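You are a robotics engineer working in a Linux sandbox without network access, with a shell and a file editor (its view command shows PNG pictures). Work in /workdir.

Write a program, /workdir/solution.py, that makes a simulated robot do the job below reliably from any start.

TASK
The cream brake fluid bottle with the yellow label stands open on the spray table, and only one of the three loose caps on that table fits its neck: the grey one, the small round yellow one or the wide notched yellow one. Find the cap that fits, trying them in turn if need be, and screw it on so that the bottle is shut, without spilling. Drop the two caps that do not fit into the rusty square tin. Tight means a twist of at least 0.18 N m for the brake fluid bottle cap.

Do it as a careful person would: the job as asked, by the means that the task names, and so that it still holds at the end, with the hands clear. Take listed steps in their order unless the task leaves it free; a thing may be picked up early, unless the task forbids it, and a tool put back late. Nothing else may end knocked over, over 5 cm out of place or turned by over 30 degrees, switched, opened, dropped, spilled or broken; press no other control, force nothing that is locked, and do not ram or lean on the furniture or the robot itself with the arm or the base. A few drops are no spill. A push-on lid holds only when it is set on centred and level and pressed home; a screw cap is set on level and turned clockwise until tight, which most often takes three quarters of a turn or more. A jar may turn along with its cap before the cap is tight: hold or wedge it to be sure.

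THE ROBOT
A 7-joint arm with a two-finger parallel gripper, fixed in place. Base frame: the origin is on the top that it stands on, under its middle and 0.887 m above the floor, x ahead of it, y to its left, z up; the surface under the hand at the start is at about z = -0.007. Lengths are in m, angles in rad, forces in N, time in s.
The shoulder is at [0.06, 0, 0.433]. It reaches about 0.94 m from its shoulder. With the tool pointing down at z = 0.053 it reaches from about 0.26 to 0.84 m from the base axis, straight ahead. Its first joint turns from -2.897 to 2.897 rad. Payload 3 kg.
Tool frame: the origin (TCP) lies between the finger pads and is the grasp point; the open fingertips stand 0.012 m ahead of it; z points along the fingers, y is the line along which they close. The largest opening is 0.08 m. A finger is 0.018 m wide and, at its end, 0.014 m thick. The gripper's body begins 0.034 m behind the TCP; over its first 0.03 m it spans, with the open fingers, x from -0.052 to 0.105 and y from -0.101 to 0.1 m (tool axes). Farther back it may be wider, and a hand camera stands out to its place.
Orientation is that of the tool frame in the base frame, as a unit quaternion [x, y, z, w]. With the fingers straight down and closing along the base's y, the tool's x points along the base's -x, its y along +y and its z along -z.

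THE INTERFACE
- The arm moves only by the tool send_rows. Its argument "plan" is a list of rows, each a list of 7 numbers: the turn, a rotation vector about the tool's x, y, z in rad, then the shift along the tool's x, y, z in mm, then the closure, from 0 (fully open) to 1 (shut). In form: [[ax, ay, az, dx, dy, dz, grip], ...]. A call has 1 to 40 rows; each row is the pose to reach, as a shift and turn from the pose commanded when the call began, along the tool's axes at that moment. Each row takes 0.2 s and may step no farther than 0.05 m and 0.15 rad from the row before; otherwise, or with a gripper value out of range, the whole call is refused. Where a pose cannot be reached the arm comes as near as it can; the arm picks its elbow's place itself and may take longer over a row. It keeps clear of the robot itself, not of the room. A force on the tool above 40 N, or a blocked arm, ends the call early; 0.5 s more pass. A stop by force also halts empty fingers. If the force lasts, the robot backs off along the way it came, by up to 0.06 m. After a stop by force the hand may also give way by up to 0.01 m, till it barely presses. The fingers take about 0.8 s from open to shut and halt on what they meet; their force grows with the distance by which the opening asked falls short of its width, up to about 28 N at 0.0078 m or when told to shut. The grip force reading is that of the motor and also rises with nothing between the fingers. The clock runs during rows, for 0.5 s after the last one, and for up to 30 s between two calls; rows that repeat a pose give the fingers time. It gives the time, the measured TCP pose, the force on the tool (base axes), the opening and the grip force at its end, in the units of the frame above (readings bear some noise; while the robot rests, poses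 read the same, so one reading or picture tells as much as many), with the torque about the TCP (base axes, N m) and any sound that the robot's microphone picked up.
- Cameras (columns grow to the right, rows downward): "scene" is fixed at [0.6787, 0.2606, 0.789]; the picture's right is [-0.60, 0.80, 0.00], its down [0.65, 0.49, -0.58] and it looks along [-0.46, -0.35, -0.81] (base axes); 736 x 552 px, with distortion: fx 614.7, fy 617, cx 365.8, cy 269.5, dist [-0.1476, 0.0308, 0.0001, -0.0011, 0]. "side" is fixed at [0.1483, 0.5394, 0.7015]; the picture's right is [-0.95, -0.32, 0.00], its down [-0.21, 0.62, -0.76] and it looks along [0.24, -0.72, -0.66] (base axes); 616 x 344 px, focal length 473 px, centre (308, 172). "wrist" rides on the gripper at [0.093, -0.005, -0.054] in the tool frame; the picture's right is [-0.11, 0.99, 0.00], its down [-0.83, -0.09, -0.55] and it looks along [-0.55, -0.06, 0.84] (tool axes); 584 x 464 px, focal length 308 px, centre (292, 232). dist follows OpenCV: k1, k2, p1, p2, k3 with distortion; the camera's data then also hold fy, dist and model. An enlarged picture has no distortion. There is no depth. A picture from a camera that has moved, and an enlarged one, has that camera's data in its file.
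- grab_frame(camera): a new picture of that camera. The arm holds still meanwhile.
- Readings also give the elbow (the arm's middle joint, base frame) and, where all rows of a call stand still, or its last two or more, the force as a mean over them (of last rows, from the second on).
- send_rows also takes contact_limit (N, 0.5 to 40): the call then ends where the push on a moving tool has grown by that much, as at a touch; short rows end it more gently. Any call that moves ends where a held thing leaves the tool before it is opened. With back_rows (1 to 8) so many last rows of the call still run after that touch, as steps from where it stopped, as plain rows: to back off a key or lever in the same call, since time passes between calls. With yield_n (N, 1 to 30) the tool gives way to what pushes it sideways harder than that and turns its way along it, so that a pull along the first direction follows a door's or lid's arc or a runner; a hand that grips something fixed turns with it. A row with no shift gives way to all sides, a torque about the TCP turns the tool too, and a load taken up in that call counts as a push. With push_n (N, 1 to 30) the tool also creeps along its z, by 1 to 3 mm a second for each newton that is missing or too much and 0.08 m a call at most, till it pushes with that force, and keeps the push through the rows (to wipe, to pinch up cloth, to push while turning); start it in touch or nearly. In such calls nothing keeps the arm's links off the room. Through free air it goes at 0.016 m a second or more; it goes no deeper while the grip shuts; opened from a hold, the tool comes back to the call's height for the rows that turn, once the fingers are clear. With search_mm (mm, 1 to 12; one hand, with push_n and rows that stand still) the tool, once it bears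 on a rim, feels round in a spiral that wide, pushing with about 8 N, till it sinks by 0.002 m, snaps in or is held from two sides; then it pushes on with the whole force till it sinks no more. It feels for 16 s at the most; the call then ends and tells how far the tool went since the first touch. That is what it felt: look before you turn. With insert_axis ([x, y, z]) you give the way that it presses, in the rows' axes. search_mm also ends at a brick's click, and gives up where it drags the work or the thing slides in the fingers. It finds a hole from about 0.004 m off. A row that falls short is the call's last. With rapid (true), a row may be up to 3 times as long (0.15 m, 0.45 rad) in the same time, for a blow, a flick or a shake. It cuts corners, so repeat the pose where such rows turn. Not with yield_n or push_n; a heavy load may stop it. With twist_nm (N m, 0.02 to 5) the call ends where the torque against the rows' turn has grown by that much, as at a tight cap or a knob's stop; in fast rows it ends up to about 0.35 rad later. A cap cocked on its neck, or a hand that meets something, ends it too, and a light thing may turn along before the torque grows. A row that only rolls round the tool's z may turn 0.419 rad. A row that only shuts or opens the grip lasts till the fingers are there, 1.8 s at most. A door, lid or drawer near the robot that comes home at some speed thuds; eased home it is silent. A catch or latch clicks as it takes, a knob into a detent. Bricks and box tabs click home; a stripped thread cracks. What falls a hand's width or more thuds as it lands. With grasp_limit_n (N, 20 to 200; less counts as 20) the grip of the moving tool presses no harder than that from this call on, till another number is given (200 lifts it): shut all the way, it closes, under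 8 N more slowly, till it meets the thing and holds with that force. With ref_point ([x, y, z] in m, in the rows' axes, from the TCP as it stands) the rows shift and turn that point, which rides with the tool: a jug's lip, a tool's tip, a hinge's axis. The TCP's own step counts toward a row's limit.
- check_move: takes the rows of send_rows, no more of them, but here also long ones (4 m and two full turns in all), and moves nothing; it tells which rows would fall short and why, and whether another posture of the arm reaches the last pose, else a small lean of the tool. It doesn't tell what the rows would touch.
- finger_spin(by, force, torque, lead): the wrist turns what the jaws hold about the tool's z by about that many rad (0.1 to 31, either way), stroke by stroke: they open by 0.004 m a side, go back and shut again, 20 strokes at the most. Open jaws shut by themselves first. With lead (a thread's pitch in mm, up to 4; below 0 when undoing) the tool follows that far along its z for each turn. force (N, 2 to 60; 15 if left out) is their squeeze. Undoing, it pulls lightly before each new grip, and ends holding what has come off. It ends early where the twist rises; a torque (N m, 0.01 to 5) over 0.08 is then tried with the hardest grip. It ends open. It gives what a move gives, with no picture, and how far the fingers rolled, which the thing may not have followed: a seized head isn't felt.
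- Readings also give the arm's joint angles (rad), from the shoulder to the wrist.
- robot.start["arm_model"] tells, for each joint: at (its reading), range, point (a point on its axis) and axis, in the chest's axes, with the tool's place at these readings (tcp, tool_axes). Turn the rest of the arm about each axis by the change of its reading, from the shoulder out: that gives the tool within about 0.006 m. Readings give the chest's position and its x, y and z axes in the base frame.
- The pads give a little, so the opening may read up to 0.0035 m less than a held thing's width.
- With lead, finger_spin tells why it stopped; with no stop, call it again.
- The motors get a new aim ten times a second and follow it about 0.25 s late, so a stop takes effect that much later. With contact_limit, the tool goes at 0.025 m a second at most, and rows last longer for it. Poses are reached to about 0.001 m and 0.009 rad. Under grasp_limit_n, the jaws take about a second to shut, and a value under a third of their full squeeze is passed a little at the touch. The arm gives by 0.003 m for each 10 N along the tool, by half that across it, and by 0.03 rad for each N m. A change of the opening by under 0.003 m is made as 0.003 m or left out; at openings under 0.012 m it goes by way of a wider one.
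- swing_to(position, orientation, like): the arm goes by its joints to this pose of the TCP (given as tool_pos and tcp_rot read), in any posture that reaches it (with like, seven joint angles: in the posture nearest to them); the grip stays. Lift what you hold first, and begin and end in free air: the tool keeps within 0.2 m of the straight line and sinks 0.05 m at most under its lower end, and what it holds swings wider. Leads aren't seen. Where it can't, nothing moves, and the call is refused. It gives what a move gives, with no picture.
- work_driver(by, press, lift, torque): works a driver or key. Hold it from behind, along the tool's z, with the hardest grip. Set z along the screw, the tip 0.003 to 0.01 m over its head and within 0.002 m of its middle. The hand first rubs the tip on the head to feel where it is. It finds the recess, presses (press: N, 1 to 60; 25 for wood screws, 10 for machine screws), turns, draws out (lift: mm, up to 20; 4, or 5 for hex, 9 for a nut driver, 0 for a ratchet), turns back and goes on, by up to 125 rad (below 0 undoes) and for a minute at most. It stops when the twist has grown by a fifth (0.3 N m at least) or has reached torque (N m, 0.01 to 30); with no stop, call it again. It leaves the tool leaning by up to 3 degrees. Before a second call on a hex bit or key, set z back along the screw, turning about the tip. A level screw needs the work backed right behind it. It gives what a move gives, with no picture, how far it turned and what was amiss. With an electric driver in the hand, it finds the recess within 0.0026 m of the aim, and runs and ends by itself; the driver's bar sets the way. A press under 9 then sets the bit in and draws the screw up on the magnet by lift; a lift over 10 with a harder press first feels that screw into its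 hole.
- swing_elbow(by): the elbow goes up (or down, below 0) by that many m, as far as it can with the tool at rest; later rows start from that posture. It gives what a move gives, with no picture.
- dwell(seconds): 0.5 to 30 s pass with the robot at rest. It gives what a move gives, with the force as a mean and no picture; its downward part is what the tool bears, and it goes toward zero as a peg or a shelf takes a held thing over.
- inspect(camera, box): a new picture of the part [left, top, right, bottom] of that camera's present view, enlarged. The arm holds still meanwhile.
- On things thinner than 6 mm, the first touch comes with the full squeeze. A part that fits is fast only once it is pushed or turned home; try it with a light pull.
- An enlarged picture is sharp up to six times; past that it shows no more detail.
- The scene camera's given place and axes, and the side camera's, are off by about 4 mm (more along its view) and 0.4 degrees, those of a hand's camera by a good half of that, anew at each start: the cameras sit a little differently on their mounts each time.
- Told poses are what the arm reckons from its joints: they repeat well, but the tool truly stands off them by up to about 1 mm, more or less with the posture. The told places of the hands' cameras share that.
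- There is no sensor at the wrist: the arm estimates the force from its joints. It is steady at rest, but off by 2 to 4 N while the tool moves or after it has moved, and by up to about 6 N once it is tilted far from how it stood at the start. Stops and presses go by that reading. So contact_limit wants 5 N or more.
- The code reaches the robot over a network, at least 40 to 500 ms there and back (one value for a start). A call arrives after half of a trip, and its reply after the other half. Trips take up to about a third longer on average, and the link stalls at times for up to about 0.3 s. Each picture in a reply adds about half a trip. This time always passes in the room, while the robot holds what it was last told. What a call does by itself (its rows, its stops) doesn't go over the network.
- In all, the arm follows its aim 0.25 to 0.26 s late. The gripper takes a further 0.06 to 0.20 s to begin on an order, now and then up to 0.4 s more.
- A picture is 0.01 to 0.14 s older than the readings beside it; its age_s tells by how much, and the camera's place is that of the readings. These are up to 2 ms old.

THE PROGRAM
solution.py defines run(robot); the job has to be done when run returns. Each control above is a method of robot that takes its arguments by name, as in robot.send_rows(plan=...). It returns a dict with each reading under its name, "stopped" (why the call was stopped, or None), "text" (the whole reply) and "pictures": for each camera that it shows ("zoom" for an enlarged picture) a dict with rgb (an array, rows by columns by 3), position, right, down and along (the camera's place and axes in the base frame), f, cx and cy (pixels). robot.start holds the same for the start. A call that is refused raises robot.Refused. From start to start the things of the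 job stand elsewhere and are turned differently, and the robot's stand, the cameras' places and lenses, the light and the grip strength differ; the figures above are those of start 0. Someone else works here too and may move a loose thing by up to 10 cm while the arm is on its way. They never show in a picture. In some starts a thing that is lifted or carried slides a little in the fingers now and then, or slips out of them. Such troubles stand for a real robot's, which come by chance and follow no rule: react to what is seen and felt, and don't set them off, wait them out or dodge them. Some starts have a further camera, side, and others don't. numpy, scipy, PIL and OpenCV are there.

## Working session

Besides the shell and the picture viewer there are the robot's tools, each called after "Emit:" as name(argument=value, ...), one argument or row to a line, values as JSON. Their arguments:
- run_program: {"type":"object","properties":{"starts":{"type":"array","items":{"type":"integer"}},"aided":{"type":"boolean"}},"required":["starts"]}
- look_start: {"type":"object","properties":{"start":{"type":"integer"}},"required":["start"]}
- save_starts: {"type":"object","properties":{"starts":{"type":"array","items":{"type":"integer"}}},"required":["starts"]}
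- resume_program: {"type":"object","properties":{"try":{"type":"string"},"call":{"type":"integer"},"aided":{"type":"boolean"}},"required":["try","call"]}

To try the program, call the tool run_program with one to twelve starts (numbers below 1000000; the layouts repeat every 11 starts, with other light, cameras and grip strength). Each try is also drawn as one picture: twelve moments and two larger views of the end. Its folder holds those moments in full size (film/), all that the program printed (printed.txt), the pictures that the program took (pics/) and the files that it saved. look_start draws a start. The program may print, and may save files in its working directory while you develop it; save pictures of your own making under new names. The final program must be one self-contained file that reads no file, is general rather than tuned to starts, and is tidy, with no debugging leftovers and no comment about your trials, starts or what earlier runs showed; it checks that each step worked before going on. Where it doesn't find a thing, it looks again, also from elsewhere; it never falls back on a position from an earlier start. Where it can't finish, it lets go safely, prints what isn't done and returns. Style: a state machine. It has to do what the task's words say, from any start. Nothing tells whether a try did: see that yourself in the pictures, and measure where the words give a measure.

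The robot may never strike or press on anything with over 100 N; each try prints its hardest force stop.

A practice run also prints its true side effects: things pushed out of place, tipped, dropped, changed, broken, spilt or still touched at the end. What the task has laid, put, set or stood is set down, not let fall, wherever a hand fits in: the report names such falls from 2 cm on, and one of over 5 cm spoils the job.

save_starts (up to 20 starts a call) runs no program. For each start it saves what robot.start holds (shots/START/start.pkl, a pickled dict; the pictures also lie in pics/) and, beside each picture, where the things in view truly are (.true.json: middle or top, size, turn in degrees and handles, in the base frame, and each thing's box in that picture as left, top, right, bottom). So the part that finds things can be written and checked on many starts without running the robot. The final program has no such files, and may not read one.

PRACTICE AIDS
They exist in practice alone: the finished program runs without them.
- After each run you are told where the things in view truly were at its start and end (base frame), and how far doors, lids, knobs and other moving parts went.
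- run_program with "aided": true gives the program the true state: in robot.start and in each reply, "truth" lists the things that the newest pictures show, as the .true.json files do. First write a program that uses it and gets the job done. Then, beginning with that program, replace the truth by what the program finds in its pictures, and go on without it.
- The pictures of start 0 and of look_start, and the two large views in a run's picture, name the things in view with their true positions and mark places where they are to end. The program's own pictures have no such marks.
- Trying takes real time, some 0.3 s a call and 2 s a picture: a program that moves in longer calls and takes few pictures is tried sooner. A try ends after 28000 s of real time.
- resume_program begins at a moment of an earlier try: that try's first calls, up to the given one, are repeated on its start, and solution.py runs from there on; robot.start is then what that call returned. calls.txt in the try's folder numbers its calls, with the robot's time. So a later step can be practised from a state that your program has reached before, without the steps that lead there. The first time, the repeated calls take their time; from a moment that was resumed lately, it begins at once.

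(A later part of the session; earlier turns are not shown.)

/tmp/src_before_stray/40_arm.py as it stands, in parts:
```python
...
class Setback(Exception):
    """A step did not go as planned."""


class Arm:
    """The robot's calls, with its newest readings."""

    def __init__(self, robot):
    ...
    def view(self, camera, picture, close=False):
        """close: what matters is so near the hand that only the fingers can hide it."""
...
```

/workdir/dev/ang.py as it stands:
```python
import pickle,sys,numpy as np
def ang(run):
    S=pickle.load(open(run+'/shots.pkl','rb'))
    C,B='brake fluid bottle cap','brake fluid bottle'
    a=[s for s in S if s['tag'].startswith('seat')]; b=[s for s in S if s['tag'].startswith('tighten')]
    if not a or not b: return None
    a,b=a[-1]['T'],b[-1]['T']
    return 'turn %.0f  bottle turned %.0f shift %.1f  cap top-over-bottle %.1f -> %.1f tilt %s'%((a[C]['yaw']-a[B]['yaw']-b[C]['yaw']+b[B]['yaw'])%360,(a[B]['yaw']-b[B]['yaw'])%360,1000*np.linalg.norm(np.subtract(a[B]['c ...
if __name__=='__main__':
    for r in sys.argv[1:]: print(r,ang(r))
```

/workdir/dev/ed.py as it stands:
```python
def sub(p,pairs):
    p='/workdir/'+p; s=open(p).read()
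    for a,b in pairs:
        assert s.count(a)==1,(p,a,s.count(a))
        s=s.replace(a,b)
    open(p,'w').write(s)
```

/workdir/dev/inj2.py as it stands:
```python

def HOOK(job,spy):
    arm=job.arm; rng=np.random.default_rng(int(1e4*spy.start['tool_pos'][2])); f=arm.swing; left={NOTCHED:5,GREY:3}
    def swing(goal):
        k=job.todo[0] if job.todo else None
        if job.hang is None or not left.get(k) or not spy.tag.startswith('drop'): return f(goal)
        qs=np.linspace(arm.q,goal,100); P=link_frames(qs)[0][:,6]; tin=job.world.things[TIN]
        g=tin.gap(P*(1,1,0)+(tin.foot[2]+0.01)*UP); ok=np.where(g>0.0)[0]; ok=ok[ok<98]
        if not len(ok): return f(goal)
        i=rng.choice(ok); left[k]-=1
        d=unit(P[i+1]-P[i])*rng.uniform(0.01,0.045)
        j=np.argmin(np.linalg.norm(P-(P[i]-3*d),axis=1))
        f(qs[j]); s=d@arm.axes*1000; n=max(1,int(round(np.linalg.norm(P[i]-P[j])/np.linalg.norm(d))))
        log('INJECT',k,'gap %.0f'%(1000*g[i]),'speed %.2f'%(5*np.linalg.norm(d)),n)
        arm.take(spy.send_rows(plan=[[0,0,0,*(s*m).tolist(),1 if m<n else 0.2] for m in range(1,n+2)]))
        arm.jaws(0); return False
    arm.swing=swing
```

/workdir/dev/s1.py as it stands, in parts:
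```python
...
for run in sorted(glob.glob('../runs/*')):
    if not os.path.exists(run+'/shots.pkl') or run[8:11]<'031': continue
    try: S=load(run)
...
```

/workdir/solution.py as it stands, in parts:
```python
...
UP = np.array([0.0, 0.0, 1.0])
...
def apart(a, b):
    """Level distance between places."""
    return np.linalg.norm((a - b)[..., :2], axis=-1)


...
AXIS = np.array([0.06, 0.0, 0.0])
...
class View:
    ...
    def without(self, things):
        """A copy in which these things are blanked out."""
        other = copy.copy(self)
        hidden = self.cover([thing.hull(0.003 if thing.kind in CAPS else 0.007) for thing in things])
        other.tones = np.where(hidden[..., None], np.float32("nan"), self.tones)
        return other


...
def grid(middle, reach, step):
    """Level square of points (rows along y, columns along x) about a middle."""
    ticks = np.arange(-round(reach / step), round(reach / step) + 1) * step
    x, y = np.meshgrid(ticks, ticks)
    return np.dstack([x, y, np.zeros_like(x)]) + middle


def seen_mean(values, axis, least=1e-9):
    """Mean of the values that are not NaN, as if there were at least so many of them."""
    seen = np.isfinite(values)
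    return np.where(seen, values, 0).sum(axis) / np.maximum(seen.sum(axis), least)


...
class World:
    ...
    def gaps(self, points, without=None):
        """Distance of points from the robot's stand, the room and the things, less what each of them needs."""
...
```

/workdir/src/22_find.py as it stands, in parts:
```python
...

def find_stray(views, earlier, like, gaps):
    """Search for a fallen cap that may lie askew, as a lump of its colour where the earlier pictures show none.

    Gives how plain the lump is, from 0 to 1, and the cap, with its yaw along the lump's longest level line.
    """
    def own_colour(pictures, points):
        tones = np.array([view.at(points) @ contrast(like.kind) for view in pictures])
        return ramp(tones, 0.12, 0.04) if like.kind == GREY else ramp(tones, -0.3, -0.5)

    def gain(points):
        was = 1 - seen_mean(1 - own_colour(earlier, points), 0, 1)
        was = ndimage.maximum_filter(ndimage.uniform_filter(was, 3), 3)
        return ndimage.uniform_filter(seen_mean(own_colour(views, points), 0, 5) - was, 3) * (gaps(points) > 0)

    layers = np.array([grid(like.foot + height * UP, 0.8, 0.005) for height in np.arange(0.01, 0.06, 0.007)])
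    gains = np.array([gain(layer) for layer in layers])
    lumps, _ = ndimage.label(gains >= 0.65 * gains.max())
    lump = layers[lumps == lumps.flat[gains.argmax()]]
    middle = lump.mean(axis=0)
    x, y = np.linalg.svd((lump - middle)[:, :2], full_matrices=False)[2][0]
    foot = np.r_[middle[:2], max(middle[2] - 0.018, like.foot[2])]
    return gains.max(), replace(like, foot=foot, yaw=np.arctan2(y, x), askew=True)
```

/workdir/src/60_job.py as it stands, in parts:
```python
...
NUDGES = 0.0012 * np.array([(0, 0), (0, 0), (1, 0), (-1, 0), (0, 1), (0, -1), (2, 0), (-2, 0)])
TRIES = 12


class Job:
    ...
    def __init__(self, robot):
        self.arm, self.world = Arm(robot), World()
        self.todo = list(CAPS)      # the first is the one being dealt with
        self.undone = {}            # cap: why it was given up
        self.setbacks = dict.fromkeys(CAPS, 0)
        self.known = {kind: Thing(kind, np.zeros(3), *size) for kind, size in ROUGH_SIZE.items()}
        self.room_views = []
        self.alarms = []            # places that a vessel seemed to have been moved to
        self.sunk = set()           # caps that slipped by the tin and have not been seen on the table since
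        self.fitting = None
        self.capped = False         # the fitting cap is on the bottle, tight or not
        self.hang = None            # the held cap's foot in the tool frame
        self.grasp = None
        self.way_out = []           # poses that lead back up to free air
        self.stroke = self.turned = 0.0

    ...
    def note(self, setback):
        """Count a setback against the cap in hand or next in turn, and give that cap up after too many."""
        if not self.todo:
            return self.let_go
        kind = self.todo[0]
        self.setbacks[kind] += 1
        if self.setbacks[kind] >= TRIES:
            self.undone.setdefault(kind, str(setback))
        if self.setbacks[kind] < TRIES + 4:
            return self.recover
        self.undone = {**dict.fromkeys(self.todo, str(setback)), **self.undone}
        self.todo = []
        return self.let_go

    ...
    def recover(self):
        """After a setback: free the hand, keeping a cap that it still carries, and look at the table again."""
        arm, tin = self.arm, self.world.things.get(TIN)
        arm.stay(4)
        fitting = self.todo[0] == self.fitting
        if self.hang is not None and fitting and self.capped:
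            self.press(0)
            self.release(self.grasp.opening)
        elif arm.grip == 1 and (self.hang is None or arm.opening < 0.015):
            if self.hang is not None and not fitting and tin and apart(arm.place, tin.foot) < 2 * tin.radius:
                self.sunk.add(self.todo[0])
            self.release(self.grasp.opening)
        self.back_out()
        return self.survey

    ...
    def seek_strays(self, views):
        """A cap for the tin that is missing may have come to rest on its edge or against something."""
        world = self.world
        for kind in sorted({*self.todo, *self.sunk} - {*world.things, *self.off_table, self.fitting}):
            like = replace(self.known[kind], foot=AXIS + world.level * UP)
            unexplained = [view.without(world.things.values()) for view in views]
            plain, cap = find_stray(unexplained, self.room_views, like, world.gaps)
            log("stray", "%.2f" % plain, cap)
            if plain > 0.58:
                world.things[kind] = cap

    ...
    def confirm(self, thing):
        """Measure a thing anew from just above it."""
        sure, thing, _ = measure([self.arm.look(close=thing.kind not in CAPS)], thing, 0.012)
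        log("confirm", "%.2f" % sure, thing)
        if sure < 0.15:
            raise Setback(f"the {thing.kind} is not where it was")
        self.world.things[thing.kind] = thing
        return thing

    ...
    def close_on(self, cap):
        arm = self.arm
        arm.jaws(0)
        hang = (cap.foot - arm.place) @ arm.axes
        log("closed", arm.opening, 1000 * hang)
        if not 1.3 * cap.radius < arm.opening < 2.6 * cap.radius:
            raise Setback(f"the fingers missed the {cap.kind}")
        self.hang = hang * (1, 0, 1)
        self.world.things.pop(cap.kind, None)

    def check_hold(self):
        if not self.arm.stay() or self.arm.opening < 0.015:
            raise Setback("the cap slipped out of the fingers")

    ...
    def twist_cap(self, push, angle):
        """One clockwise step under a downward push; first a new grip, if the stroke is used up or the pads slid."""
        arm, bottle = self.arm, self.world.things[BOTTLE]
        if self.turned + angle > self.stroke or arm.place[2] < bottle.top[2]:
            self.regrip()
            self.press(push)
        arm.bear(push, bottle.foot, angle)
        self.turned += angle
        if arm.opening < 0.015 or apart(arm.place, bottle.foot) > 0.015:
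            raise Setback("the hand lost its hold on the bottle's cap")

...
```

```bash
cd /workdir && dev/lg 039_start87 | grep -v "found 2.0\|watch" | head -90; python3 dev/ang.py runs/039*; grep stray runs/039*/log.txt
```

```text
0 == draw_in small yellow cap t=0
1 == survey small yellow cap t=2
10 found 0.5 8 tin 4.02 <tin [427.4 182.6  -3.1  59.3 121.6  52.4]>
10 found 0.5 8 bottle 3.35 <bottl [484.7  17.   -2.4  10.2 141.5   0. ]>
10 found 0.5 8 small yellow cap 6.20 <small [ 241.  -203.3   -2.7   16.6   13.6    0. ]>
10 found 0.5 8 notched yellow cap 2.81 <notch [361.2  63.1  -1.9  23.2  19.6  -0. ]>
10 found 0.5 8 grey cap 5.13 <grey  [ 242.8 -121.2   -2.8   24.6   13.5   -0. ]>
10 == gauge small yellow cap t=16
16 confirm 1.00 <bottl [488.6  17.4   0.2  10.4 145.1  -0. ]>
30 gauge 6.80 <bottl [485.3  16.6  -2.3  11.3 141.4   0. ]> [ 1.1274 -0.7761 -0.124  -2.1466 -1.6157 -0.2365] 
30 == pick small yellow cap t=58
30 grasp 0.0 [0.     0.     0.0145] [-0.6932 -0.0272 -0.153   2.8154 -0.012   0.3532  0.7359]
31    swing off [-0.1066  0.0084 -0.294   2.7307  0.0105  0.4071  0.2494] [0.25, 0.01, -0.649, 2.733, 0.024, 0.4, 0.241]
41 confirm 1.00 <small [ 241.9 -201.1   -2.3   16.8   13.4    0. ]>
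43 close_in 1.00 <small [ 242.3 -202.    -4.    16.7   13.3    0. ]> 
45 close_in 2.00 <small [ 242.3 -203.2   -5.5   16.8   13.3    0. ]> 
47 close_in 3.00 <small [ 242.3 -203.3   -5.5   16.8   13.3   -0. ]> 
49    call 49 send_rows ["stopped in row 15 (touch)"] [0.2431, -0.2034, 0.0076]
49 touch False error 1.1 level -4.4 [ 0.7 -1.3 -0.3]
52 closed 0.033 [ 0.3666 -0.7088 14.7992]
55 == seat small yellow cap t=96
60 confirm 1.00 <bottl [485.1  17.1  -4.4  11.3 144.6   0. ]>
64 inhand 0.46 [ 0.3666 -0.     14.7992] [ 0.2791 -0.1941 20.65  ]
65 == put_down small yellow cap t=110
71    call 71 send_rows ["stopped in row 10 (touch)"] [0.4161, -0.1353, 0.019]
73 == note small yellow cap the cap had to be set down t=124
73 == recover small yellow cap t=124
75 == survey small yellow cap t=128
87 found 0.5 7 tin 5.15 <tin [428.  182.8  -4.4  59.2 122.2  50.8]>
87 found 0.5 7 bottle 3.36 <bottl [485.5  16.6  -4.4  11.3 144.6  -0. ]>
87 found 0.5 7 small yellow cap 6.20 <small [ 417.9 -136.9   -4.4   16.8   13.3   -0. ]>
87 found 0.5 7 notched yellow cap 4.77 <notch [361.1  62.9  -4.4  23.2  19.3   0. ]>
87 found 0.5 7 grey cap 6.20 <grey  [ 243.  -121.    -4.4   24.7   13.2   -0. ]>
87 == pick small yellow cap t=148
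87 grasp 0.0 [0.     0.     0.0145] [-0.3608  0.0042 -0.0045  2.7808  0.0001  0.3566 -0.758 ]
98 confirm 0.88 <small [ 415.7 -136.5   -4.4   16.8   13.3   -0. ]>
100 close_in 1.00 <small [ 415.4 -136.2   -3.6   16.8   13.3   -0. ]> 
102 close_in 2.00 <small [ 416.4 -135.6   -5.1   16.8   13.3    0. ]> 
104 close_in 3.00 <small [ 416.1 -135.8   -4.7   16.8   13.3    0. ]> 
106    call 106 send_rows ["stopped in row 17 (touch)"] [0.416, -0.1356, 0.0078]
106 touch False error 0.5 level -4.2 [ 0.5 -1.1  1.5]
109 closed 0.0328 [ 0.5366 -0.6677 14.5979]
112 == seat small yellow cap t=199
117 confirm 1.00 <bottl [485.1  16.9  -4.2  11.3 144.8   0. ]>
121 inhand 0.27 [ 0.5366 -0.     14.5979] [ 0.2996 -0.4908 14.0608]
124    call 124 send_rows ["stopped in row 14 (touch)"] [0.484, 0.0175, 0.1492]
126 inhand 0.21 [ 0.5366 -0.     14.0608] [ 0.5713  0.1357 14.0531]
126 peck 1.00 <bottl [484.8  16.8  -4.2  11.3 144.8   0. ]> [0. 0. 0.] at [-0.4972  0.2585  5.4728]
126 == screw small yellow cap t=221
161 == tighten small yellow cap t=291
227 twists [0.05 0.14 0.22 0.3  0.24] idle -0.018 0.095
237 shut 0.98 <small [481.8  16.5 132.5  16.8  13.3   0. ]>
238 == pick notched yellow cap t=415
238 grasp -0.08726646259971647 [0.     0.     0.0152] [-0.1846 -0.0782  0.4393  2.9188  0.2652  0.2168 -0.5256]
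248 confirm 0.84 <notch [359.2  63.5  -4.2  23.6  19.6  -0. ]>
250 closed 0.0509 [ 1.233   0.6752 15.8465]
251    call 251 send_rows ['stopped in row 3: the held thing left the tool; the commanded pose is now the measured one'] [0.3549, 0.0603, 0.0701]
251 == note notched yellow cap stopped in row 3: the held thing left the tool; the commanded pose is now the measured one t=434
251 == recover notched yellow cap t=434
256 == survey notched yellow cap t=442
268 found 0.5 7 tin 4.67 <tin [427.8 182.8  -4.2  59.2 122.5  50.9]>
268 found 0.5 7 bottle 5.82 <bottl [483.6  16.7  -4.2  11.3 144.9   0. ]>
268 found 0.5 7 notched yellow cap 5.33 <notch [357.2  58.7  -4.2  23.2  19.2   0. ]>
268 found 0.5 7 grey cap 4.90 <grey  [ 242.9 -121.3   -4.2   24.7   13.3    0. ]>
268 == pick notched yellow cap t=463
268 grasp 0.0 [0.     0.     0.0145] [ 0.2688 -0.0663 -0.0779  2.8748 -0.0158  0.3329 -0.3176]
274    MOVED oil filler cap [0.356, 0.059, 0.005] [0.346, 0.066, 0.005] 0 at pick notched yellow cap
275    MOVED oil filler cap [0.346, 0.066, 0.005] [0.283, 0.111, 0.005] 0 at pick notched yellow cap
278 confirm 0.00 <notch [357.2  58.7  -4.2  23.2  19.2   0. ]>
278 == note notched yellow cap the notched yellow cap is not where it was t=488
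278 == recover notched yellow cap t=488
280 == survey notched yellow cap t=495
292 found 0.5 7 tin 4.97 <tin [428.1 182.   -4.2  59.1 123.6  50.8]>
292 found 0.5 7 bottle 5.99 <bottl [483.4  18.2  -4.2  11.3 144.9   0. ]>
292 found 0.5 7 notched yellow cap 3.83 <notch [280.9 111.7  -4.2  22.9  19.2  -0. ]>
292 found 0.5 7 grey cap 4.79 <grey  [ 242.9 -121.4   -4.2   24.6   13.2    0. ]>
292 == pick notched yellow cap t=516
292 grasp 0.0 [0.     0.     0.0145] [ 0.8887 -0.0866 -0.4515  2.8901 -0.1162  0.3314  0.1559]
302 confirm 0.59 <notch [281.1 112.9  -4.2  23.1  19.2  -0. ]>
304 closed 0.0494 [-0.0626 -0.0748 14.9976]
307 == drop notched yellow cap t=555
312 confirm 0.73 <tin [429.3 182.3  -4.2  60.5 124.3  50.6]>
316    MOVED oil filler cap [0.428, 0.182, 0.103] [0.442, 0.208, 0.008] 0 at drop notched yellow cap
318 == pick grey cap t=571
318 grasp 0.0 [0.     0.     0.0145] [-1.6528 -0.0582  1.1042  2.8218  0.1523  0.3497 -3.1796]
321    swing off [-0.8442 -0.0145  0.6348  2.7779  0.1195  0.3611 -2.0674] [-0.031, -0.012, -0.185, 2.777, 0.086, 0.363, -2.044]
331 confirm 1.00 <grey  [ 243.5 -121.5   -4.2   25.7   13.7   -0. ]>
333 closed 0.0509 [ 0.3801  0.004  14.4925]
336 == drop grey cap t=604
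342 confirm 0.55 <tin [431.7 184.5  -4.2  61.9 127.3  51.3]>
runs/039_start74 turn 266  bottle turned 17 shift 3.2  cap top-over-bottle 73.0 -> 70.0 tilt 0
runs/039_start83 turn 267  bottle turned 25 shift 2.2  cap top-over-bottle 73.0 -> 70.0 tilt 0
runs/039_start84 turn 266  bottle turned 11 shift 2.2  cap top-over-bottle 72.0 -> 69.0 tilt 0
runs/039_start85 turn 266  bottle turned 25 shift 1.0  cap top-over-bottle 73.0 -> 70.0 tilt 0
runs/039_start86 turn 264  bottle turned 12 shift 3.2  cap top-over-bottle 73.0 -> 70.0 tilt 0
runs/039_start87 turn 269  bottle turned 15 shift 1.0  cap top-over-bottle 73.0 -> 70.0 tilt 0
runs/039_start85/log.txt:242 stray 0.11 <notch [-102.5 -250.    27.8   23.4   19.6    0. ]>
runs/039_start85/log.txt:293 stray 0.15 <notch [448.1 142.2  32.2  23.4  19.6 -10.4]>
```

```bash
cd /workdir && ./build dev/inj2.py
```

```text
1479 lines
```

Emit:
run_program(
  starts=[44,57,74,55,43,54,45,58,59,60,61],
  aided=true,
)

```text
start 44: the program ran to its end; ended at 1518 s after 782 calls; force stops 1, the hardest at 48 N; side effects: none; picture: runs/040_start44/film.png
truly, at the start (base frame, m): brake fluid bottle middle [0.391, -0.054, 0.066], turned 56.0 degrees; reservoir cap middle [0.279, -0.032, 0.0], turned 11.0 degrees; rusty brush tin middle [0.492, 0.033, 0.056], turned 50.0 degrees; oil filler cap middle [0.421, 0.113, 0.003], turned 17.0 degrees; primer foam pad middle [0.302, -0.345, 0.011]; waxing sponge middle [0.446, -0.206, 0.011]; brake fluid bottle cap middle [0.261, -0.124, 0.0], turned 10.0 degrees
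truly, at the end (base frame, m): brake fluid bottle middle [0.39, -0.053, 0.066], turned 40.0 degrees; reservoir cap middle [0.493, 0.03, 0.002], turned 22.0 degrees; rusty brush tin middle [0.492, 0.033, 0.056], turned 50.0 degrees; oil filler cap middle [0.475, 0.165, 0.019], turned 51.0 degrees; brake fluid bottle cap middle [0.39, -0.053, 0.136], turned 164.0 degrees
truly, parts that move: infrared lamp timer turns from 0 (shut) to 270 (open) degrees: -0 at the start, -0 to -0 on the way, -0 at the end; curing oven door turns from 0 (shut) to 105 (open) degrees: 0 at the start, 0 to 0 on the way, 0 at the end
setback: the cap slipped out of the fingers
setback: the bottle has been moved
setback: the cap slipped out of the fingers
setback: the fingers missed the notched yellow cap
setback: the notched yellow cap is not where it was
setback: the notched yellow cap is not where it was
setback: the notched yellow cap is not where it was
setback: the notched yellow cap is not where it was
setback: the notched yellow cap is not where it was
setback: the notched yellow cap is not where it was
setback: the notched yellow cap is not where it was
setback: the notched yellow cap is not where it was
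setback: the cap slipped out of the fingers
setback: the cap slipped out of the fingers
setback: the cap slipped out of the fingers
Not done: the notched yellow cap is not in the tin (the notched yellow cap is not where it was).

start 57: the program ran to its end; ended at 689 s after 404 calls; force stops 1, the hardest at 40 N; side effects: engine filler on the floor; picture: runs/040_start57/film.png
truly, at the start (base frame, m): brake fluid bottle middle [0.19, -0.23, 0.072], turned 47.0 degrees; reservoir cap middle [0.022, -0.218, 0.007], turned -91.0 degrees; rusty brush tin middle [0.439, -0.324, 0.062], turned -35.0 degrees; oil filler cap middle [0.369, -0.043, 0.01], turned -11.0 degrees
truly, at the end (base frame, m): brake fluid bottle middle [0.187, -0.231, 0.072], turned 15.0 degrees; rusty brush tin middle [0.439, -0.325, 0.062], turned -34.0 degrees; brake fluid bottle cap middle [0.187, -0.231, 0.142], turned 146.0 degrees; primer foam pad middle [-0.041, -0.482, 0.017]; waxing sponge middle [0.159, -0.489, 0.017]
truly, parts that move: spray table right drawer slides from 0 (shut) to 336 (open) mm: 0 at the start, 0 to 0 on the way, 0 at the end
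setback: the cap slipped out of the fingers
setback: the cap slipped out of the fingers
setback: the cap slipped out of the fingers
setback: the cap slipped out of the fingers
Not confirmed: the notched yellow cap slipped by the tin and is not in sight; it has probably fallen in.

start 74: the program ran to its end; ended at 1199 s after 681 calls; force stops 2, the hardest at 47 N; side effects: none; picture: runs/040_start74/film.png
truly, at the start (base frame, m): brake fluid bottle middle [0.093, 0.317, 0.066], turned 137.0 degrees; reservoir cap middle [0.16, 0.038, 0.001], turned 10.0 degrees; rusty brush tin middle [0.263, 0.346, 0.056], turned 99.0 degrees; oil filler cap middle [0.156, 0.49, 0.004], turned 64.0 degrees
truly, at the end (base frame, m): brake fluid bottle middle [0.092, 0.315, 0.066], turned 93.0 degrees; reservoir cap middle [0.264, 0.34, 0.023], turned 41.0 degrees; rusty brush tin middle [0.263, 0.343, 0.056], turned 100.0 degrees; oil filler cap middle [0.273, 0.343, 0.006], turned 163.0 degrees; brake fluid bottle cap middle [0.092, 0.315, 0.136], turned -119.0 degrees
truly, parts that move: spray table right drawer slides from 0 (shut) to 336 (open) mm: 0 at the start, 0 to 0 on the way, 0 at the end; infrared lamp head turns from 0 (shut) to 65 (open) degrees: 65 at the start, 65 to 65 on the way, 65 at the end; curing oven door turns from 0 (shut) to 105 (open) degrees: 0 at the start, 0 to 0 on the way, 0 at the end
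setback: the bottle has been moved
setback: the cap slipped out of the fingers
setback: stopped in row 3: the held thing left the tool; the commanded pose is now the measured one
setback: the cap slipped out of the fingers
setback: the cap slipped out of the fingers
setback: the cap slipped out of the fingers
setback: the cap slipped out of the fingers
setback: the cap slipped out of the fingers
setback: the cap slipped out of the fingers
setback: the cap slipped out of the fingers

start 55: the program ran to its end; ended at 1934 s after 685 calls; force stops 0; side effects: none; picture: runs/040_start55/film.png
truly, at the start (base frame, m): brake fluid bottle middle [0.391, -0.054, 0.066], turned 56.0 degrees; reservoir cap middle [0.279, -0.032, 0.0], turned 11.0 degrees; rusty brush tin middle [0.492, 0.033, 0.056], turned 50.0 degrees; oil filler cap middle [0.421, 0.113, 0.003], turned 17.0 degrees; waxing sponge middle [0.446, -0.206, 0.011]; brake fluid bottle cap middle [0.261, -0.124, 0.0], turned 10.0 degrees; primer foam pad middle [0.302, -0.345, 0.011]
truly, at the end (base frame, m): 
truly, parts that move: curing oven door turns from 0 (shut) to 105 (open) degrees: 0 at the start, 0 to 0 on the way, 0 at the end; spray table right drawer slides from 0 (shut) to 336 (open) mm: 0 at the start, 0 to 0 on the way, 0 at the end
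setback: the cap slipped out of the fingers
setback: the notched yellow cap is not to be seen
setback: the notched yellow cap is not to be seen
setback: the notched yellow cap is not to be seen
setback: the notched yellow cap is not to be seen
setback: the notched yellow cap is not to be seen
setback: the notched yellow cap is not to be seen
setback: the notched yellow cap is not to be seen
setback: the notched yellow cap is not to be seen
setback: the notched yellow cap is not to be seen
setback: the notched yellow cap is not to be seen
setback: the notched yellow cap is not to be seen
setback: the cap slipped out of the fingers
setback: the cap slipped out of the fingers
setback: the hand cannot get at the grey cap
setback: the hand cannot get at the grey cap
setback: the hand cannot get at the grey cap
setback: the hand cannot get at the grey cap
setback: the hand cannot get at the grey cap
setback: the hand cannot get at the grey cap
setback: the hand cannot get at the grey cap
setback: the hand cannot get at the grey cap
setback: the hand cannot get at the grey cap
setback: the hand cannot get at the grey cap
Not done: the notched yellow cap is not in the tin (the notched yellow cap is not to be seen).
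Not done: the grey cap is not in the tin (the hand cannot get at the grey cap).

start 43: the program ran to its end; ended at 1255 s after 590 calls; force stops 0; side effects: none; picture: runs/040_start43/film.png
truly, at the start (base frame, m): brake fluid bottle middle [0.485, 0.016, 0.068], turned 45.0 degrees; reservoir cap middle [0.243, -0.121, 0.002], turned -82.0 degrees; rusty brush tin middle [0.428, 0.182, 0.058], turned -38.0 degrees; oil filler cap middle [0.36, 0.063, 0.005], turned 13.0 degrees; waxing sponge middle [0.488, -0.217, 0.013]
truly, at the end (base frame, m): brake fluid bottle middle [0.483, 0.016, 0.068], turned 33.0 degrees; reservoir cap middle [0.441, 0.066, 0.021], turned 131.0 degrees; rusty brush tin middle [0.428, 0.183, 0.058], turned -38.0 degrees; oil filler cap middle [0.431, 0.183, 0.007], turned -78.0 degrees; brake fluid bottle cap middle [0.483, 0.016, 0.138], turned -137.0 degrees; waxing sponge middle [0.488, -0.217, 0.013]; primer foam pad middle [0.338, -0.351, 0.013]
truly, parts that move: spray table right drawer slides from 0 (shut) to 336 (open) mm: 0 at the start, 0 to 0 on the way, 0 at the end; infrared lamp head turns from 0 (shut) to 65 (open) degrees: 65 at the start, 65 to 65 on the way, 65 at the end; curing oven door turns from 0 (shut) to 105 (open) degrees: 0 at the start, 0 to 0 on the way, 0 at the end
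setback: the cap slipped out of the fingers
setback: the cap slipped out of the fingers
setback: the cap slipped out of the fingers
setback: the cap slipped out of the fingers
setback: the cap slipped out of the fingers
setback: the cap slipped out of the fingers
setback: the hand cannot get at the grey cap
setback: the hand cannot get at the grey cap
setback: the hand cannot get at the grey cap
setback: the hand cannot get at the grey cap
setback: the hand cannot get at the grey cap
setback: the hand cannot get at the grey cap
setback: the hand cannot get at the grey cap
setback: the hand cannot get at the grey cap
setback: the hand cannot get at the grey cap
setback: the hand cannot get at the grey cap
Not done: the grey cap is not in the tin (the hand cannot get at the grey cap).

start 54: the program ran to its end; ended at 904 s after 551 calls; force stops 0; side effects: none; picture: runs/040_start54/film.png
truly, at the start (base frame, m): brake fluid bottle middle [0.485, 0.016, 0.068], turned 45.0 degrees; reservoir cap middle [0.243, -0.121, 0.002], turned -82.0 degrees; rusty brush tin middle [0.428, 0.182, 0.058], turned -38.0 degrees; oil filler cap middle [0.36, 0.063, 0.005], turned 13.0 degrees; waxing sponge middle [0.488, -0.217, 0.013]; primer foam pad middle [0.338, -0.351, 0.013]; brake fluid bottle cap middle [0.242, -0.203, 0.002], turned -20.0 degrees
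truly, at the end (base frame, m): brake fluid bottle middle [0.483, 0.016, 0.068], turned 27.0 degrees; reservoir cap middle [0.39, 0.173, 0.023], turned 45.0 degrees; rusty brush tin middle [0.427, 0.183, 0.058], turned -39.0 degrees; oil filler cap middle [0.446, 0.178, 0.007], turned -146.0 degrees; brake fluid bottle cap middle [0.483, 0.016, 0.138], turned -150.0 degrees
truly, parts that move: spray table right drawer slides from 0 (shut) to 336 (open) mm: 0 at the start, 0 to 0 on the way, 0 at the end
setback: the cap slipped out of the fingers
setback: the cap slipped out of the fingers
setback: the cap slipped out of the fingers
setback: the cap slipped out of the fingers
setback: the cap slipped out of the fingers
setback: the cap slipped out of the fingers
setback: the cap slipped out of the fingers
setback: the cap slipped out of the fingers

start 45: the program ran to its end; ended at 892 s after 590 calls; force stops 0; side effects: none; picture: runs/040_start45/film.png
truly, at the start (base frame, m): brake fluid bottle middle [0.42, 0.241, 0.07], turned -95.0 degrees; reservoir cap middle [0.332, 0.285, 0.005], turned 123.0 degrees; rusty brush tin middle [0.027, 0.31, 0.06], turned -42.0 degrees; oil filler cap middle [0.25, 0.209, 0.008], turned 154.0 degrees
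truly, at the end (base frame, m): brake fluid bottle middle [0.418, 0.24, 0.07], turned -113.0 degrees; reservoir cap middle [0.028, 0.353, 0.007], turned 10.0 degrees; rusty brush tin middle [0.027, 0.31, 0.06], turned -42.0 degrees; oil filler cap middle [0.028, 0.315, 0.025], turned 166.0 degrees; brake fluid bottle cap middle [0.418, 0.24, 0.14], turned -130.0 degrees
truly, parts that move: spray table right drawer slides from 0 (shut) to 336 (open) mm: 0 at the start, 0 to 0 on the way, 0 at the end
setback: the cap slipped out of the fingers
setback: the cap slipped out of the fingers
setback: the cap slipped out of the fingers
setback: stopped in row 4: the held thing left the tool; the commanded pose is now the measured one
setback: the cap slipped out of the fingers
setback: the cap slipped out of the fingers
setback: the notched yellow cap lies in a tighter spot than it seemed
setback: the cap slipped out of the fingers
setback: the cap slipped out of the fingers
setback: the cap slipped out of the fingers

start 58: the program ran to its end; ended at 1199 s after 739 calls; force stops 0; side effects: none; picture: runs/040_start58/film.png
truly, at the start (base frame, m): brake fluid bottle middle [0.343, 0.085, 0.07], turned 113.0 degrees; reservoir cap middle [0.186, -0.022, 0.005], turned -45.0 degrees; rusty brush tin middle [0.18, 0.338, 0.06], turned -144.0 degrees; oil filler cap middle [0.323, 0.195, 0.008], turned -99.0 degrees; waxing sponge middle [0.5, 0.149, 0.015]; sanding block middle [0.497, 0.392, 0.013], turned -42.0 degrees; primer foam pad middle [0.483, -0.05, 0.015]
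truly, at the end (base frame, m): brake fluid bottle middle [0.341, 0.084, 0.07], turned 92.0 degrees; reservoir cap middle [0.198, 0.343, 0.022], turned 74.0 degrees; rusty brush tin middle [0.18, 0.338, 0.06], turned -144.0 degrees; oil filler cap middle [0.176, 0.345, 0.01], turned -5.0 degrees
truly, parts that move: curing oven door turns from 0 (shut) to 105 (open) degrees: 0 at the start, 0 to 0 on the way, 0 at the end
setback: the bottle has been moved
setback: the cap slipped out of the fingers
setback: the cap slipped out of the fingers
setback: stopped in row 3: the held thing left the tool; the commanded pose is now the measured one
setback: the cap slipped out of the fingers
setback: stopped in row 5: the held thing left the tool; the commanded pose is now the measured one
setback: stopped in row 6: the held thing left the tool; the commanded pose is now the measured one
setback: the cap slipped out of the fingers
setback: the cap slipped out of the fingers
setback: stopped in row 3: the held thing left the tool; the commanded pose is now the measured one
setback: the cap slipped out of the fingers
setback: the cap slipped out of the fingers
setback: the cap slipped out of the fingers
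setback: the cap slipped out of the fingers

start 59: the program ran to its end; ended at 1088 s after 646 calls; force stops 1, the hardest at 40 N; side effects: none; picture: runs/040_start59/film.png
truly, at the start (base frame, m): brake fluid bottle middle [0.375, 0.271, 0.067], turned 128.0 degrees; reservoir cap middle [0.156, 0.187, 0.001], turned -45.0 degrees; rusty brush tin middle [0.212, 0.526, 0.057], turned -140.0 degrees; oil filler cap middle [0.229, 0.321, 0.004], turned 116.0 degrees; primer foam pad middle [0.485, 0.002, 0.012]; waxing sponge middle [0.489, 0.202, 0.012]; brake fluid bottle cap middle [0.302, 0.158, 0.001], turned 56.0 degrees
truly, at the end (base frame, m): brake fluid bottle middle [0.373, 0.269, 0.067], turned 113.0 degrees; reservoir cap middle [0.239, 0.534, 0.003], turned 51.0 degrees; rusty brush tin middle [0.212, 0.527, 0.057], turned -140.0 degrees; oil filler cap middle [0.185, 0.53, 0.006], turned -95.0 degrees; curing oven door middle [0.134, -0.513, 0.174], turned to 0.0 degrees (shut 0.0, open 105.0)
truly, parts that move: spray table right drawer slides from 0 (shut) to 336 (open) mm: 0 at the start, 0 to 0 on the way, 0 at the end; infrared lamp timer turns from 0 (shut) to 270 (open) degrees: -0 at the start, -0 to -0 on the way, -0 at the end; curing oven door turns from 0 (shut) to 105 (open) degrees: 0 at the start, 0 to 0 on the way, 0 at the end
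setback: stopped in row 6: the held thing left the tool; the commanded pose is now the measured one
setback: the cap slipped out of the fingers
setback: the cap slipped out of the fingers
setback: the cap slipped out of the fingers
setback: the cap slipped out of the fingers
setback: the cap slipped out of the fingers
setback: the notched yellow cap lies in a tighter spot than it seemed
setback: the cap slipped out of the fingers
setback: the cap slipped out of the fingers
setback: the cap slipped out of the fingers
setback: the cap slipped out of the fingers
Not confirmed: the notched yellow cap slipped by the tin and is not in sight; it has probably fallen in.

start 60: the program ran to its end; ended at 996 s after 626 calls; force stops 0; side effects: none; picture: runs/040_start60/film.png
truly, at the start (base frame, m): brake fluid bottle middle [0.485, -0.046, 0.064], turned 164.0 degrees; reservoir cap middle [0.334, -0.009, -0.002], turned 19.0 degrees; rusty brush tin middle [0.352, 0.131, 0.054], turned -31.0 degrees; oil filler cap middle [0.485, 0.251, 0.001], turned -169.0 degrees
truly, at the end (base frame, m): brake fluid bottle middle [0.481, -0.045, 0.064], turned 98.0 degrees; reservoir cap middle [0.308, 0.124, 0.0], turned -69.0 degrees; rusty brush tin middle [0.352, 0.131, 0.054], turned -31.0 degrees; oil filler cap middle [0.389, 0.147, 0.019], turned 161.0 degrees
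truly, parts that move: infrared lamp timer turns from 0 (shut) to 270 (open) degrees: -0 at the start, -0 to -0 on the way, -0 at the end; curing oven door turns from 0 (shut) to 105 (open) degrees: 0 at the start, 0 to 0 on the way, 0 at the end
setback: the cap slipped out of the fingers
setback: the cap slipped out of the fingers
setback: the cap slipped out of the fingers
setback: the cap slipped out of the fingers
setback: the notched yellow cap lies in a tighter spot than it seemed
setback: the cap slipped out of the fingers
setback: the cap slipped out of the fingers
setback: the cap slipped out of the fingers
setback: the cap slipped out of the fingers

start 61: the program ran to its end; ended at 1404 s after 850 calls; force stops 0; side effects: none; picture: runs/040_start61/film.png
truly, at the start (base frame, m): brake fluid bottle middle [0.34, -0.146, 0.066], turned 61.0 degrees; reservoir cap middle [0.208, -0.197, 0.0], turned -12.0 degrees; rusty brush tin middle [0.539, 0.003, 0.056], turned 124.0 degrees; oil filler cap middle [0.359, 0.069, 0.003], turned 67.0 degrees; brake fluid bottle cap middle [0.324, -0.253, 0.0], turned -18.0 degrees; primer foam pad middle [0.34, -0.337, 0.011]; waxing sponge middle [0.487, -0.201, 0.011]
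truly, at the end (base frame, m): 
truly, parts that move: spray table right drawer slides from 0 (shut) to 336 (open) mm: 0 at the start, 0 to 0 on the way, 0 at the end; infrared lamp head turns from 0 (shut) to 65 (open) degrees: 65 at the start, 65 to 65 on the way, 65 at the end; infrared lamp timer turns from 0 (shut) to 270 (open) degrees: -0 at the start, -0 to -0 on the way, -0 at the end
setback: the cap slipped out of the fingers
setback: the cap slipped out of the fingers
setback: stopped in row 3: the held thing left the tool; the commanded pose is now the measured one
setback: the cap slipped out of the fingers
setback: stopped in row 6: the held thing left the tool; the commanded pose is now the measured one
setback: the cap slipped out of the fingers
setback: the cap slipped out of the fingers
setback: the cap slipped out of the fingers
setback: the grey cap is not where it was
setback: the grey cap is not where it was
setback: the grey cap is not where it was
setback: the grey cap is not where it was
setback: the grey cap is not where it was
setback: the grey cap is not where it was
setback: the grey cap is not where it was
setback: the grey cap is not where it was
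setback: the grey cap is not where it was
setback: the grey cap is not where it was
setback: the grey cap is not where it was
Not done: the grey cap is not in the tin (the grey cap is not where it was).
```

```bash
cd /workdir && grep -c INJECT runs/040*/log.txt | tr '\n' ' '; for s in 44 61 57 55 43; do echo "--- $s"; dev/lg 040_start$s | grep -E "INJECT|stray|found 0.5.* (notched|grey) (yellow )?cap [^0]|found 0.5.*cap 0.[3-9]|MOVED|note|confirm.*(notch|grey)|closed|grasp" | cut -c1-140 | tail -n +5 | awk 'NR<=38' ; done > /tmp/o.txt; grep -n -A30 -- "--- 44" /tmp/o.txt; dev/lg 040_start61 | grep -E "INJECT|stray|found 0.5.*grey|MOVED res|note|confirm.*(grey)|closed|grasp" | tail -52 | head -16| cut -c1-140; grep -A30 -- "--- 57" /tmp/o.txt; grep -h stray runs/040*/log.txt | awk '$3>0.4' | head -30
```

```text
runs/040_start43/log.txt:6 runs/040_start44/log.txt:5 runs/040_start45/log.txt:8 runs/040_start54/log.txt:8 runs/040_start55/log.txt:3 runs/040_start57/log.txt:4 runs/040_start58/log.txt:8 runs/040_start59/log.txt:8 runs/040_start60/log.txt:8 runs/040_start61/log.txt:6 runs/040_start74/log.txt:8 1:--- 44
2-182 grasp -0.5235987755982988 [0.     0.     0.0159] [ 1.9834  0.6021 -1.228   2.791   0.4943  0.0864  0.9976]
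3-194 confirm 0.96 <notch [418.8 114.1  -6.4  23.6  19.5   0. ]>
4-196 closed 0.0501 [ 8.2766  0.1224 13.6822]
5-200 INJECT notched yellow cap gap 53 speed 0.21 1
6-201    MOVED oil filler cap [0.444, 0.145, 0.203] [0.449, 0.168, 0.003] 0 at drop notched yellow cap
7-203 == note notched yellow cap the cap slipped out of the fingers t=274
8-220 found 0.5 7 notched yellow cap 5.02 <notch [451.7 168.3  -6.4  23.4  18.6  -0. ]>
9-220 found 0.5 7 grey cap 4.38 <grey  [281.2 -32.5  -6.4  24.4  12.8   0. ]>
10-220 grasp -0.2617993877991494 [0.     0.     0.0164] [-0.1611  0.2234  0.6206  2.4673 -0.4967  0.7338 -3.5797]
11-230 == note notched yellow cap the bottle has been moved t=319
12-245 found 0.5 7 notched yellow cap 4.45 <notch [451.6 167.5  -6.4  23.5  18.8   0. ]>
13-245 found 0.5 7 grey cap 4.73 <grey  [280.6 -32.5  -6.4  24.4  12.8   0. ]>
14-245 grasp -0.2617993877991494 [0.     0.     0.0164] [-0.1611  0.2234  0.6206  2.4673 -0.4967  0.7338 -3.5797]
15-256 confirm 0.98 <notch [448.7 170.2  -6.4  23.8  18.7  -0. ]>
16-258 closed 0.051 [ 4.2694 -0.3551 16.4512]
17-262 INJECT notched yellow cap gap 66 speed 0.12 1
18-263    MOVED oil filler cap [0.456, 0.182, 0.201] [0.468, 0.162, 0.02] 86 at drop notched yellow cap
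19-265 == note notched yellow cap the cap slipped out of the fingers t=375
20-288 found 0.5 9 notched yellow cap 1.66 <notch [476.3 157.7  -6.4  21.2  19.3  -0. ]>
21-288 found 0.5 9 grey cap 6.07 <grey  [279.3 -32.5  -6.4  24.3  12.6  -0. ]>
22-288 grasp 0.2617993877991494 [0.     0.     0.0164] [ 0.4865  0.2424 -0.0733  2.3725 -0.1558  0.7637 -0.3776]
23-300 confirm 0.29 <notch [479.8 172.3  -6.4  20.9  19.3  -0. ]>
24-302 closed 0.0201 [-4.365  -0.2998 16.0148]
25-302 == note notched yellow cap the fingers missed the notched yellow cap t=458
26-304    MOVED oil filler cap [0.469, 0.158, 0.019] [0.475, 0.165, 0.019] 90 at recover notched yellow cap
27-329 found 0.5 10 notched yellow cap 1.64 <notch [482.  160.6  -6.4  22.3  19.5  -0. ]>
28-329 found 0.5 10 grey cap 6.84 <grey  [279.4 -32.4  -6.4  24.2  12.6   0. ]>
29-329 grasp 0.2617993877991494 [0.     0.     0.0164] [ 0.3561  0.2627  0.0451  2.3365 -0.1533  0.7922 -0.2629]
30-342 confirm 0.11 <notch [477.  163.6  -6.4  21.1  19.3  -0. ]>
31-342 == note notched yellow cap the notched yellow cap is not where it was t=554
475 grasp 0.0 [0.     0.     0.0145] [-0.8293  0.0399 -0.0961  2.7384  0.0108  0.3635 -0.8045]
486 confirm 1.00 <grey  [ 208.  -197.1   -6.1   26.    13.6    0. ]>
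488 closed 0.0508 [-0.0302  0.5312 14.4975]
492 INJECT grey cap gap 248 speed 0.21 2
493    MOVED reservoir cap [0.298, -0.317, 0.201] [0.483, -0.287, 0.032] 83 at drop grey cap
495 == note grey cap the cap slipped out of the fingers t=800
512 found 0.5 7 grey cap 4.52 <grey  [ 518.1 -283.4   -6.1   25.1   13.1    0. ]>
512 grasp -0.5235987755982988 [-0.0134  0.0134  0.0159] [ 0.4958  0.4923 -0.7773  2.3612  2.1154  0.0395 -1.4662]
525 confirm 0.05 <grey  [ 513.4 -280.1   -6.1   25.1   13.     0. ]>
525 == note grey cap the grey cap is not where it was t=850
542 found 0.5 7 grey cap 4.21 <grey  [ 517.9 -283.    -6.1   25.5   13.2   -0. ]>
542 grasp -0.5235987755982988 [-0.0134  0.0134  0.0159] [ 0.4958  0.4923 -0.7773  2.3612  2.1154  0.0395 -1.4662]
555 confirm 0.02 <grey  [ 517.9 -299.6   -6.1   25.2   13.1    0. ]>
555 == note grey cap the grey cap is not where it was t=901
572 found 0.5 7 grey cap 3.86 <grey  [ 517.9 -283.2   -6.1   25.4   13.1   -0. ]>
572 grasp -0.5235987755982988 [-0.0134  0.0134  0.0159] [ 0.4958  0.4923 -0.7773  2.3612  2.1154  0.0395 -1.4662]
--- 57
204 grasp 0.0 [0.     0.     0.0145] [-0.231  -0.058   0.0973  2.8426  0.0161  0.3567 -0.0181]
216 confirm 0.80 <notch [368.2 -43.5   0.2  24.   19.4  -0. ]>
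218 closed 0.0515 [-0.2984 -0.1176 14.0947]
222 INJECT notched yellow cap gap 19 speed 0.22 3
223    MOVED oil filler cap [0.446, -0.112, 0.213] [0.641, 0.163, -0.836] 123 at drop notched yellow cap
225 == note notched yellow cap the cap slipped out of the fingers t=316
244 found 0.5 8 grey cap 4.08 <grey  [  22.6 -217.6    0.2   26.1   13.3    0. ]>
244 stray 0.20 <notch [ 592.4  535.9   18.    23.6   19.4 -138.3]>
244 grasp 0.0 [0.     0.     0.0145] [ 0.0029  0.3243 -1.5904  2.777   0.7474  0.4879  2.0451]
256 confirm 1.00 <grey  [  22.  -218.5    0.2   26.1   13.7    0. ]>
258 closed 0.0505 [-0.112   0.4557 14.1021]
262 INJECT grey cap gap 320 speed 0.22 1
263    MOVED reservoir cap [-0.007, -0.363, 0.207] [-0.005, -0.366, 0.008] 0 at drop grey cap
265 == note grey cap the cap slipped out of the fingers t=403
283 found 0.5 8 grey cap 4.50 <grey  [  -5.1 -365.7    0.2   25.7   13.5    0. ]>
283 stray 0.23 <notch [ 406.8 -530.4    0.8   23.6   19.4   40.7]>
283 grasp 0.0 [0.     0.     0.0145] [-1.6915 -0.0391 -0.0571  2.8181 -0.0063  0.3625 -0.041 ]
294 confirm 1.00 <grey  [  -5.6 -365.     0.2   26.2   13.6   -0. ]>
296 closed 0.0507 [ 0.6876 -0.0579 14.8973]
300 INJECT grey cap gap 13 speed 0.10 3
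301    MOVED reservoir cap [0.316, -0.39, 0.208] [0.339, -0.431, 0.007] 0 at drop grey cap
303 == note grey cap the cap slipped out of the fingers t=486
321 found 0.5 8 notched yellow cap 0.34 <notch [ 132.5 -480.9    0.2   23.9   19.7    0. ]>
321 found 0.5 8 grey cap 3.36 <grey  [ 340.5 -432.6    0.2   25.8   13.5   -0. ]>
321 stray 0.20 <notch [536.3 189.1  13.2  23.6  19.4 174.4]>
321 grasp 0.0 [0.     0.     0.0145] [-0.9233  0.2763 -0.0689  2.3466  0.0378  0.5197 -1.546 ]
332 confirm 1.00 <grey  [ 339.1 -431.5    0.2   25.9   13.6   -0. ]>
334 closed 0.0511 [-0.5672  0.0417 14.3951]
338 INJECT grey cap gap 23 speed 0.06 3
339    MOVED reservoir cap [0.361, -0.416, 0.208] [0.4, -0.484, 0.025] 123 at drop grey cap
429 stray 0.67 <grey  [443.4  63.8  22.8  24.5  13.5 -91.3]>
444 stray 0.69 <grey  [444.6  64.8  23.7  24.5  13.5 -53.5]>
459 stray 0.69 <grey  [443.7  64.5  18.5  24.5  13.5 -63.4]>
474 stray 0.69 <grey  [444.2  65.8  22.9  24.5  13.5  83.5]>
489 stray 0.67 <grey  [444.7  65.6  22.7  24.5  13.5  66. ]>
504 stray 0.67 <grey  [443.8  64.1  23.2  24.5  13.5  86.1]>
519 stray 0.69 <grey  [444.7  64.3  21.5  24.5  13.5 -78.1]>
534 stray 0.65 <grey  [444.8  66.2  22.5  24.5  13.5  76.6]>
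549 stray 0.69 <grey  [442.8  65.1  12.9  24.5  13.5  98.8]>
564 stray 0.70 <grey  [444.5  65.   23.2  24.5  13.5  75. ]>
579 stray 0.63 <grey  [444.9  64.4  22.9  24.5  13.5  65.6]>
```

```bash
cd /workdir/dev && sed -i "s/run\[8:11\]<'031'/run[8:11]<'040'/" s1.py && python3 s1.py | awk '!s[$1 $4 $7 $8]++'
```

```text
040_start43 125 9 reservoir cap [0.441 0.066 0.021] h 26 90 tin 118
040_start44 72 9 oil filler cap [0.47  0.162 0.019] h 26 90 tin 131
040_start44 88 10 oil filler cap [0.475 0.165 0.019] h 26 90 tin 133
040_start45 88 7 oil filler cap [0.18  0.291 0.067] h 69 180 tin 154
040_start55 44 10 oil filler cap [0.988 0.455 0.019] h 26 90 tin 651
040_start57 89 8 reservoir cap [ 0.4   -0.484  0.025] h 25 123 tin 164
040_start60 72 7 oil filler cap [0.431 0.242 0.2  ] h 209 180 tin 136
040_start60 86 10 oil filler cap [0.436 0.248 0.199] h 208 180 tin 144
040_start60 119 7 oil filler cap [0.421 0.231 0.2  ] h 209 179 tin 121
040_start60 175 7 reservoir cap [0.639 0.128 0.02 ] h 29 109 tin 287
040_start61 153 7 reservoir cap [ 0.483 -0.287  0.032] h 39 83 tin 294
302
```

```bash
cd /workdir && cat > /tmp/e.py <<'E'
import sys; sys.path.insert(0,'/workdir/dev')
from ed import sub
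sub('src/40_arm.py',[('''    """A step did not go as planned."""
''','''    """A step did not go as planned."""


class Miss(Setback):
    """From near by, a thing is not what it seemed from afar."""
''')])
sub('src/22_find.py',[("def find_stray(views, earlier, like, gaps):","def find_stray(views, earlier, like, world):"),
("""        return ndimage.uniform_filter(seen_mean(own_colour(views, points), 0, 5) - was, 3) * (gaps(points) > 0)
""","""        now = seen_mean(own_colour(views, points), 0, 5)
        return ndimage.uniform_filter(now - was, 3) * (world.gaps(points, like.kind) > 0)
"""),
("""    layers = np.array([grid(like.foot + height""","""    views = [view.without(thing for thing in world.things.values() if thing.kind != like.kind) for view in views]
    layers = np.array([grid(like.foot + height""")])
sub('src/60_job.py',[
("TRIES = 12\n","EMPTY = 0.008                   # jaws that shut further than this hold nothing\nTRIES = 12\n"),
("""        self.fitting = None
""","""        self.missed = None          # the cap as it seemed to lie, if the last setback was a miss of it
        self.fitting = None
"""),
("""        self.setbacks[kind] += 1
""","""        self.missed = self.world.things.get(kind) if isinstance(setback, Miss) else None
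        self.setbacks[kind] += 1
"""),
("""        \"\"\"A cap for the tin that is missing may have come to rest on its edge or against something.\"\"\"
        world = self.world
        for kind in sorted({*self.todo, *self.sunk} - {*world.things, *self.off_table, self.fitting}):
            like = replace(self.known[kind], foot=AXIS + world.level * UP)
            unexplained = [view.without(world.things.values()) for view in views]
            plain, cap = find_stray(unexplained, self.room_views, like, world.gaps)
""","""        \"\"\"A cap for the tin that is not found, or only where it was just missed, may be on its edge or leaning.\"\"\"
        world, missed = self.world, self.missed
        flat = set(world.things)
        if missed and not missed.askew and apart(world.things.get(missed.kind, missed).foot, missed.foot) < 0.025:
            flat.discard(missed.kind)
        for kind in sorted({*self.todo, *self.sunk} - {*flat, *self.off_table, self.fitting}):
            like = replace(self.known[kind], foot=AXIS + world.level * UP)
            plain, cap = find_stray(views, self.room_views, like, world)
"""),
("""            raise Setback(f"the {thing.kind} is not where it was")
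""","""            raise Miss(f"the {thing.kind} is not where it was")
"""),
("""        if not 1.3 * cap.radius < arm.opening < 2.6 * cap.radius:
            raise Setback(f"the fingers""","""        if not (1.3 * cap.radius if cap.kind == self.fitting else EMPTY) < arm.opening < 2.6 * cap.radius:
            raise Miss(f"the fingers"""),
("(self.hang is None or arm.opening < 0.015)","(self.hang is None or arm.opening < EMPTY)"),
("or self.arm.opening < 0.015:","or self.arm.opening < EMPTY:"),
("if arm.opening < 0.015 or apart","if arm.opening < EMPTY or apart"),
])
E
python3 /tmp/e.py; ./build final; awk 'length>120{print FILENAME": "FNR}' solution.py; ./build dev/inj2.py
```

```text
1406 lines
1490 lines
```

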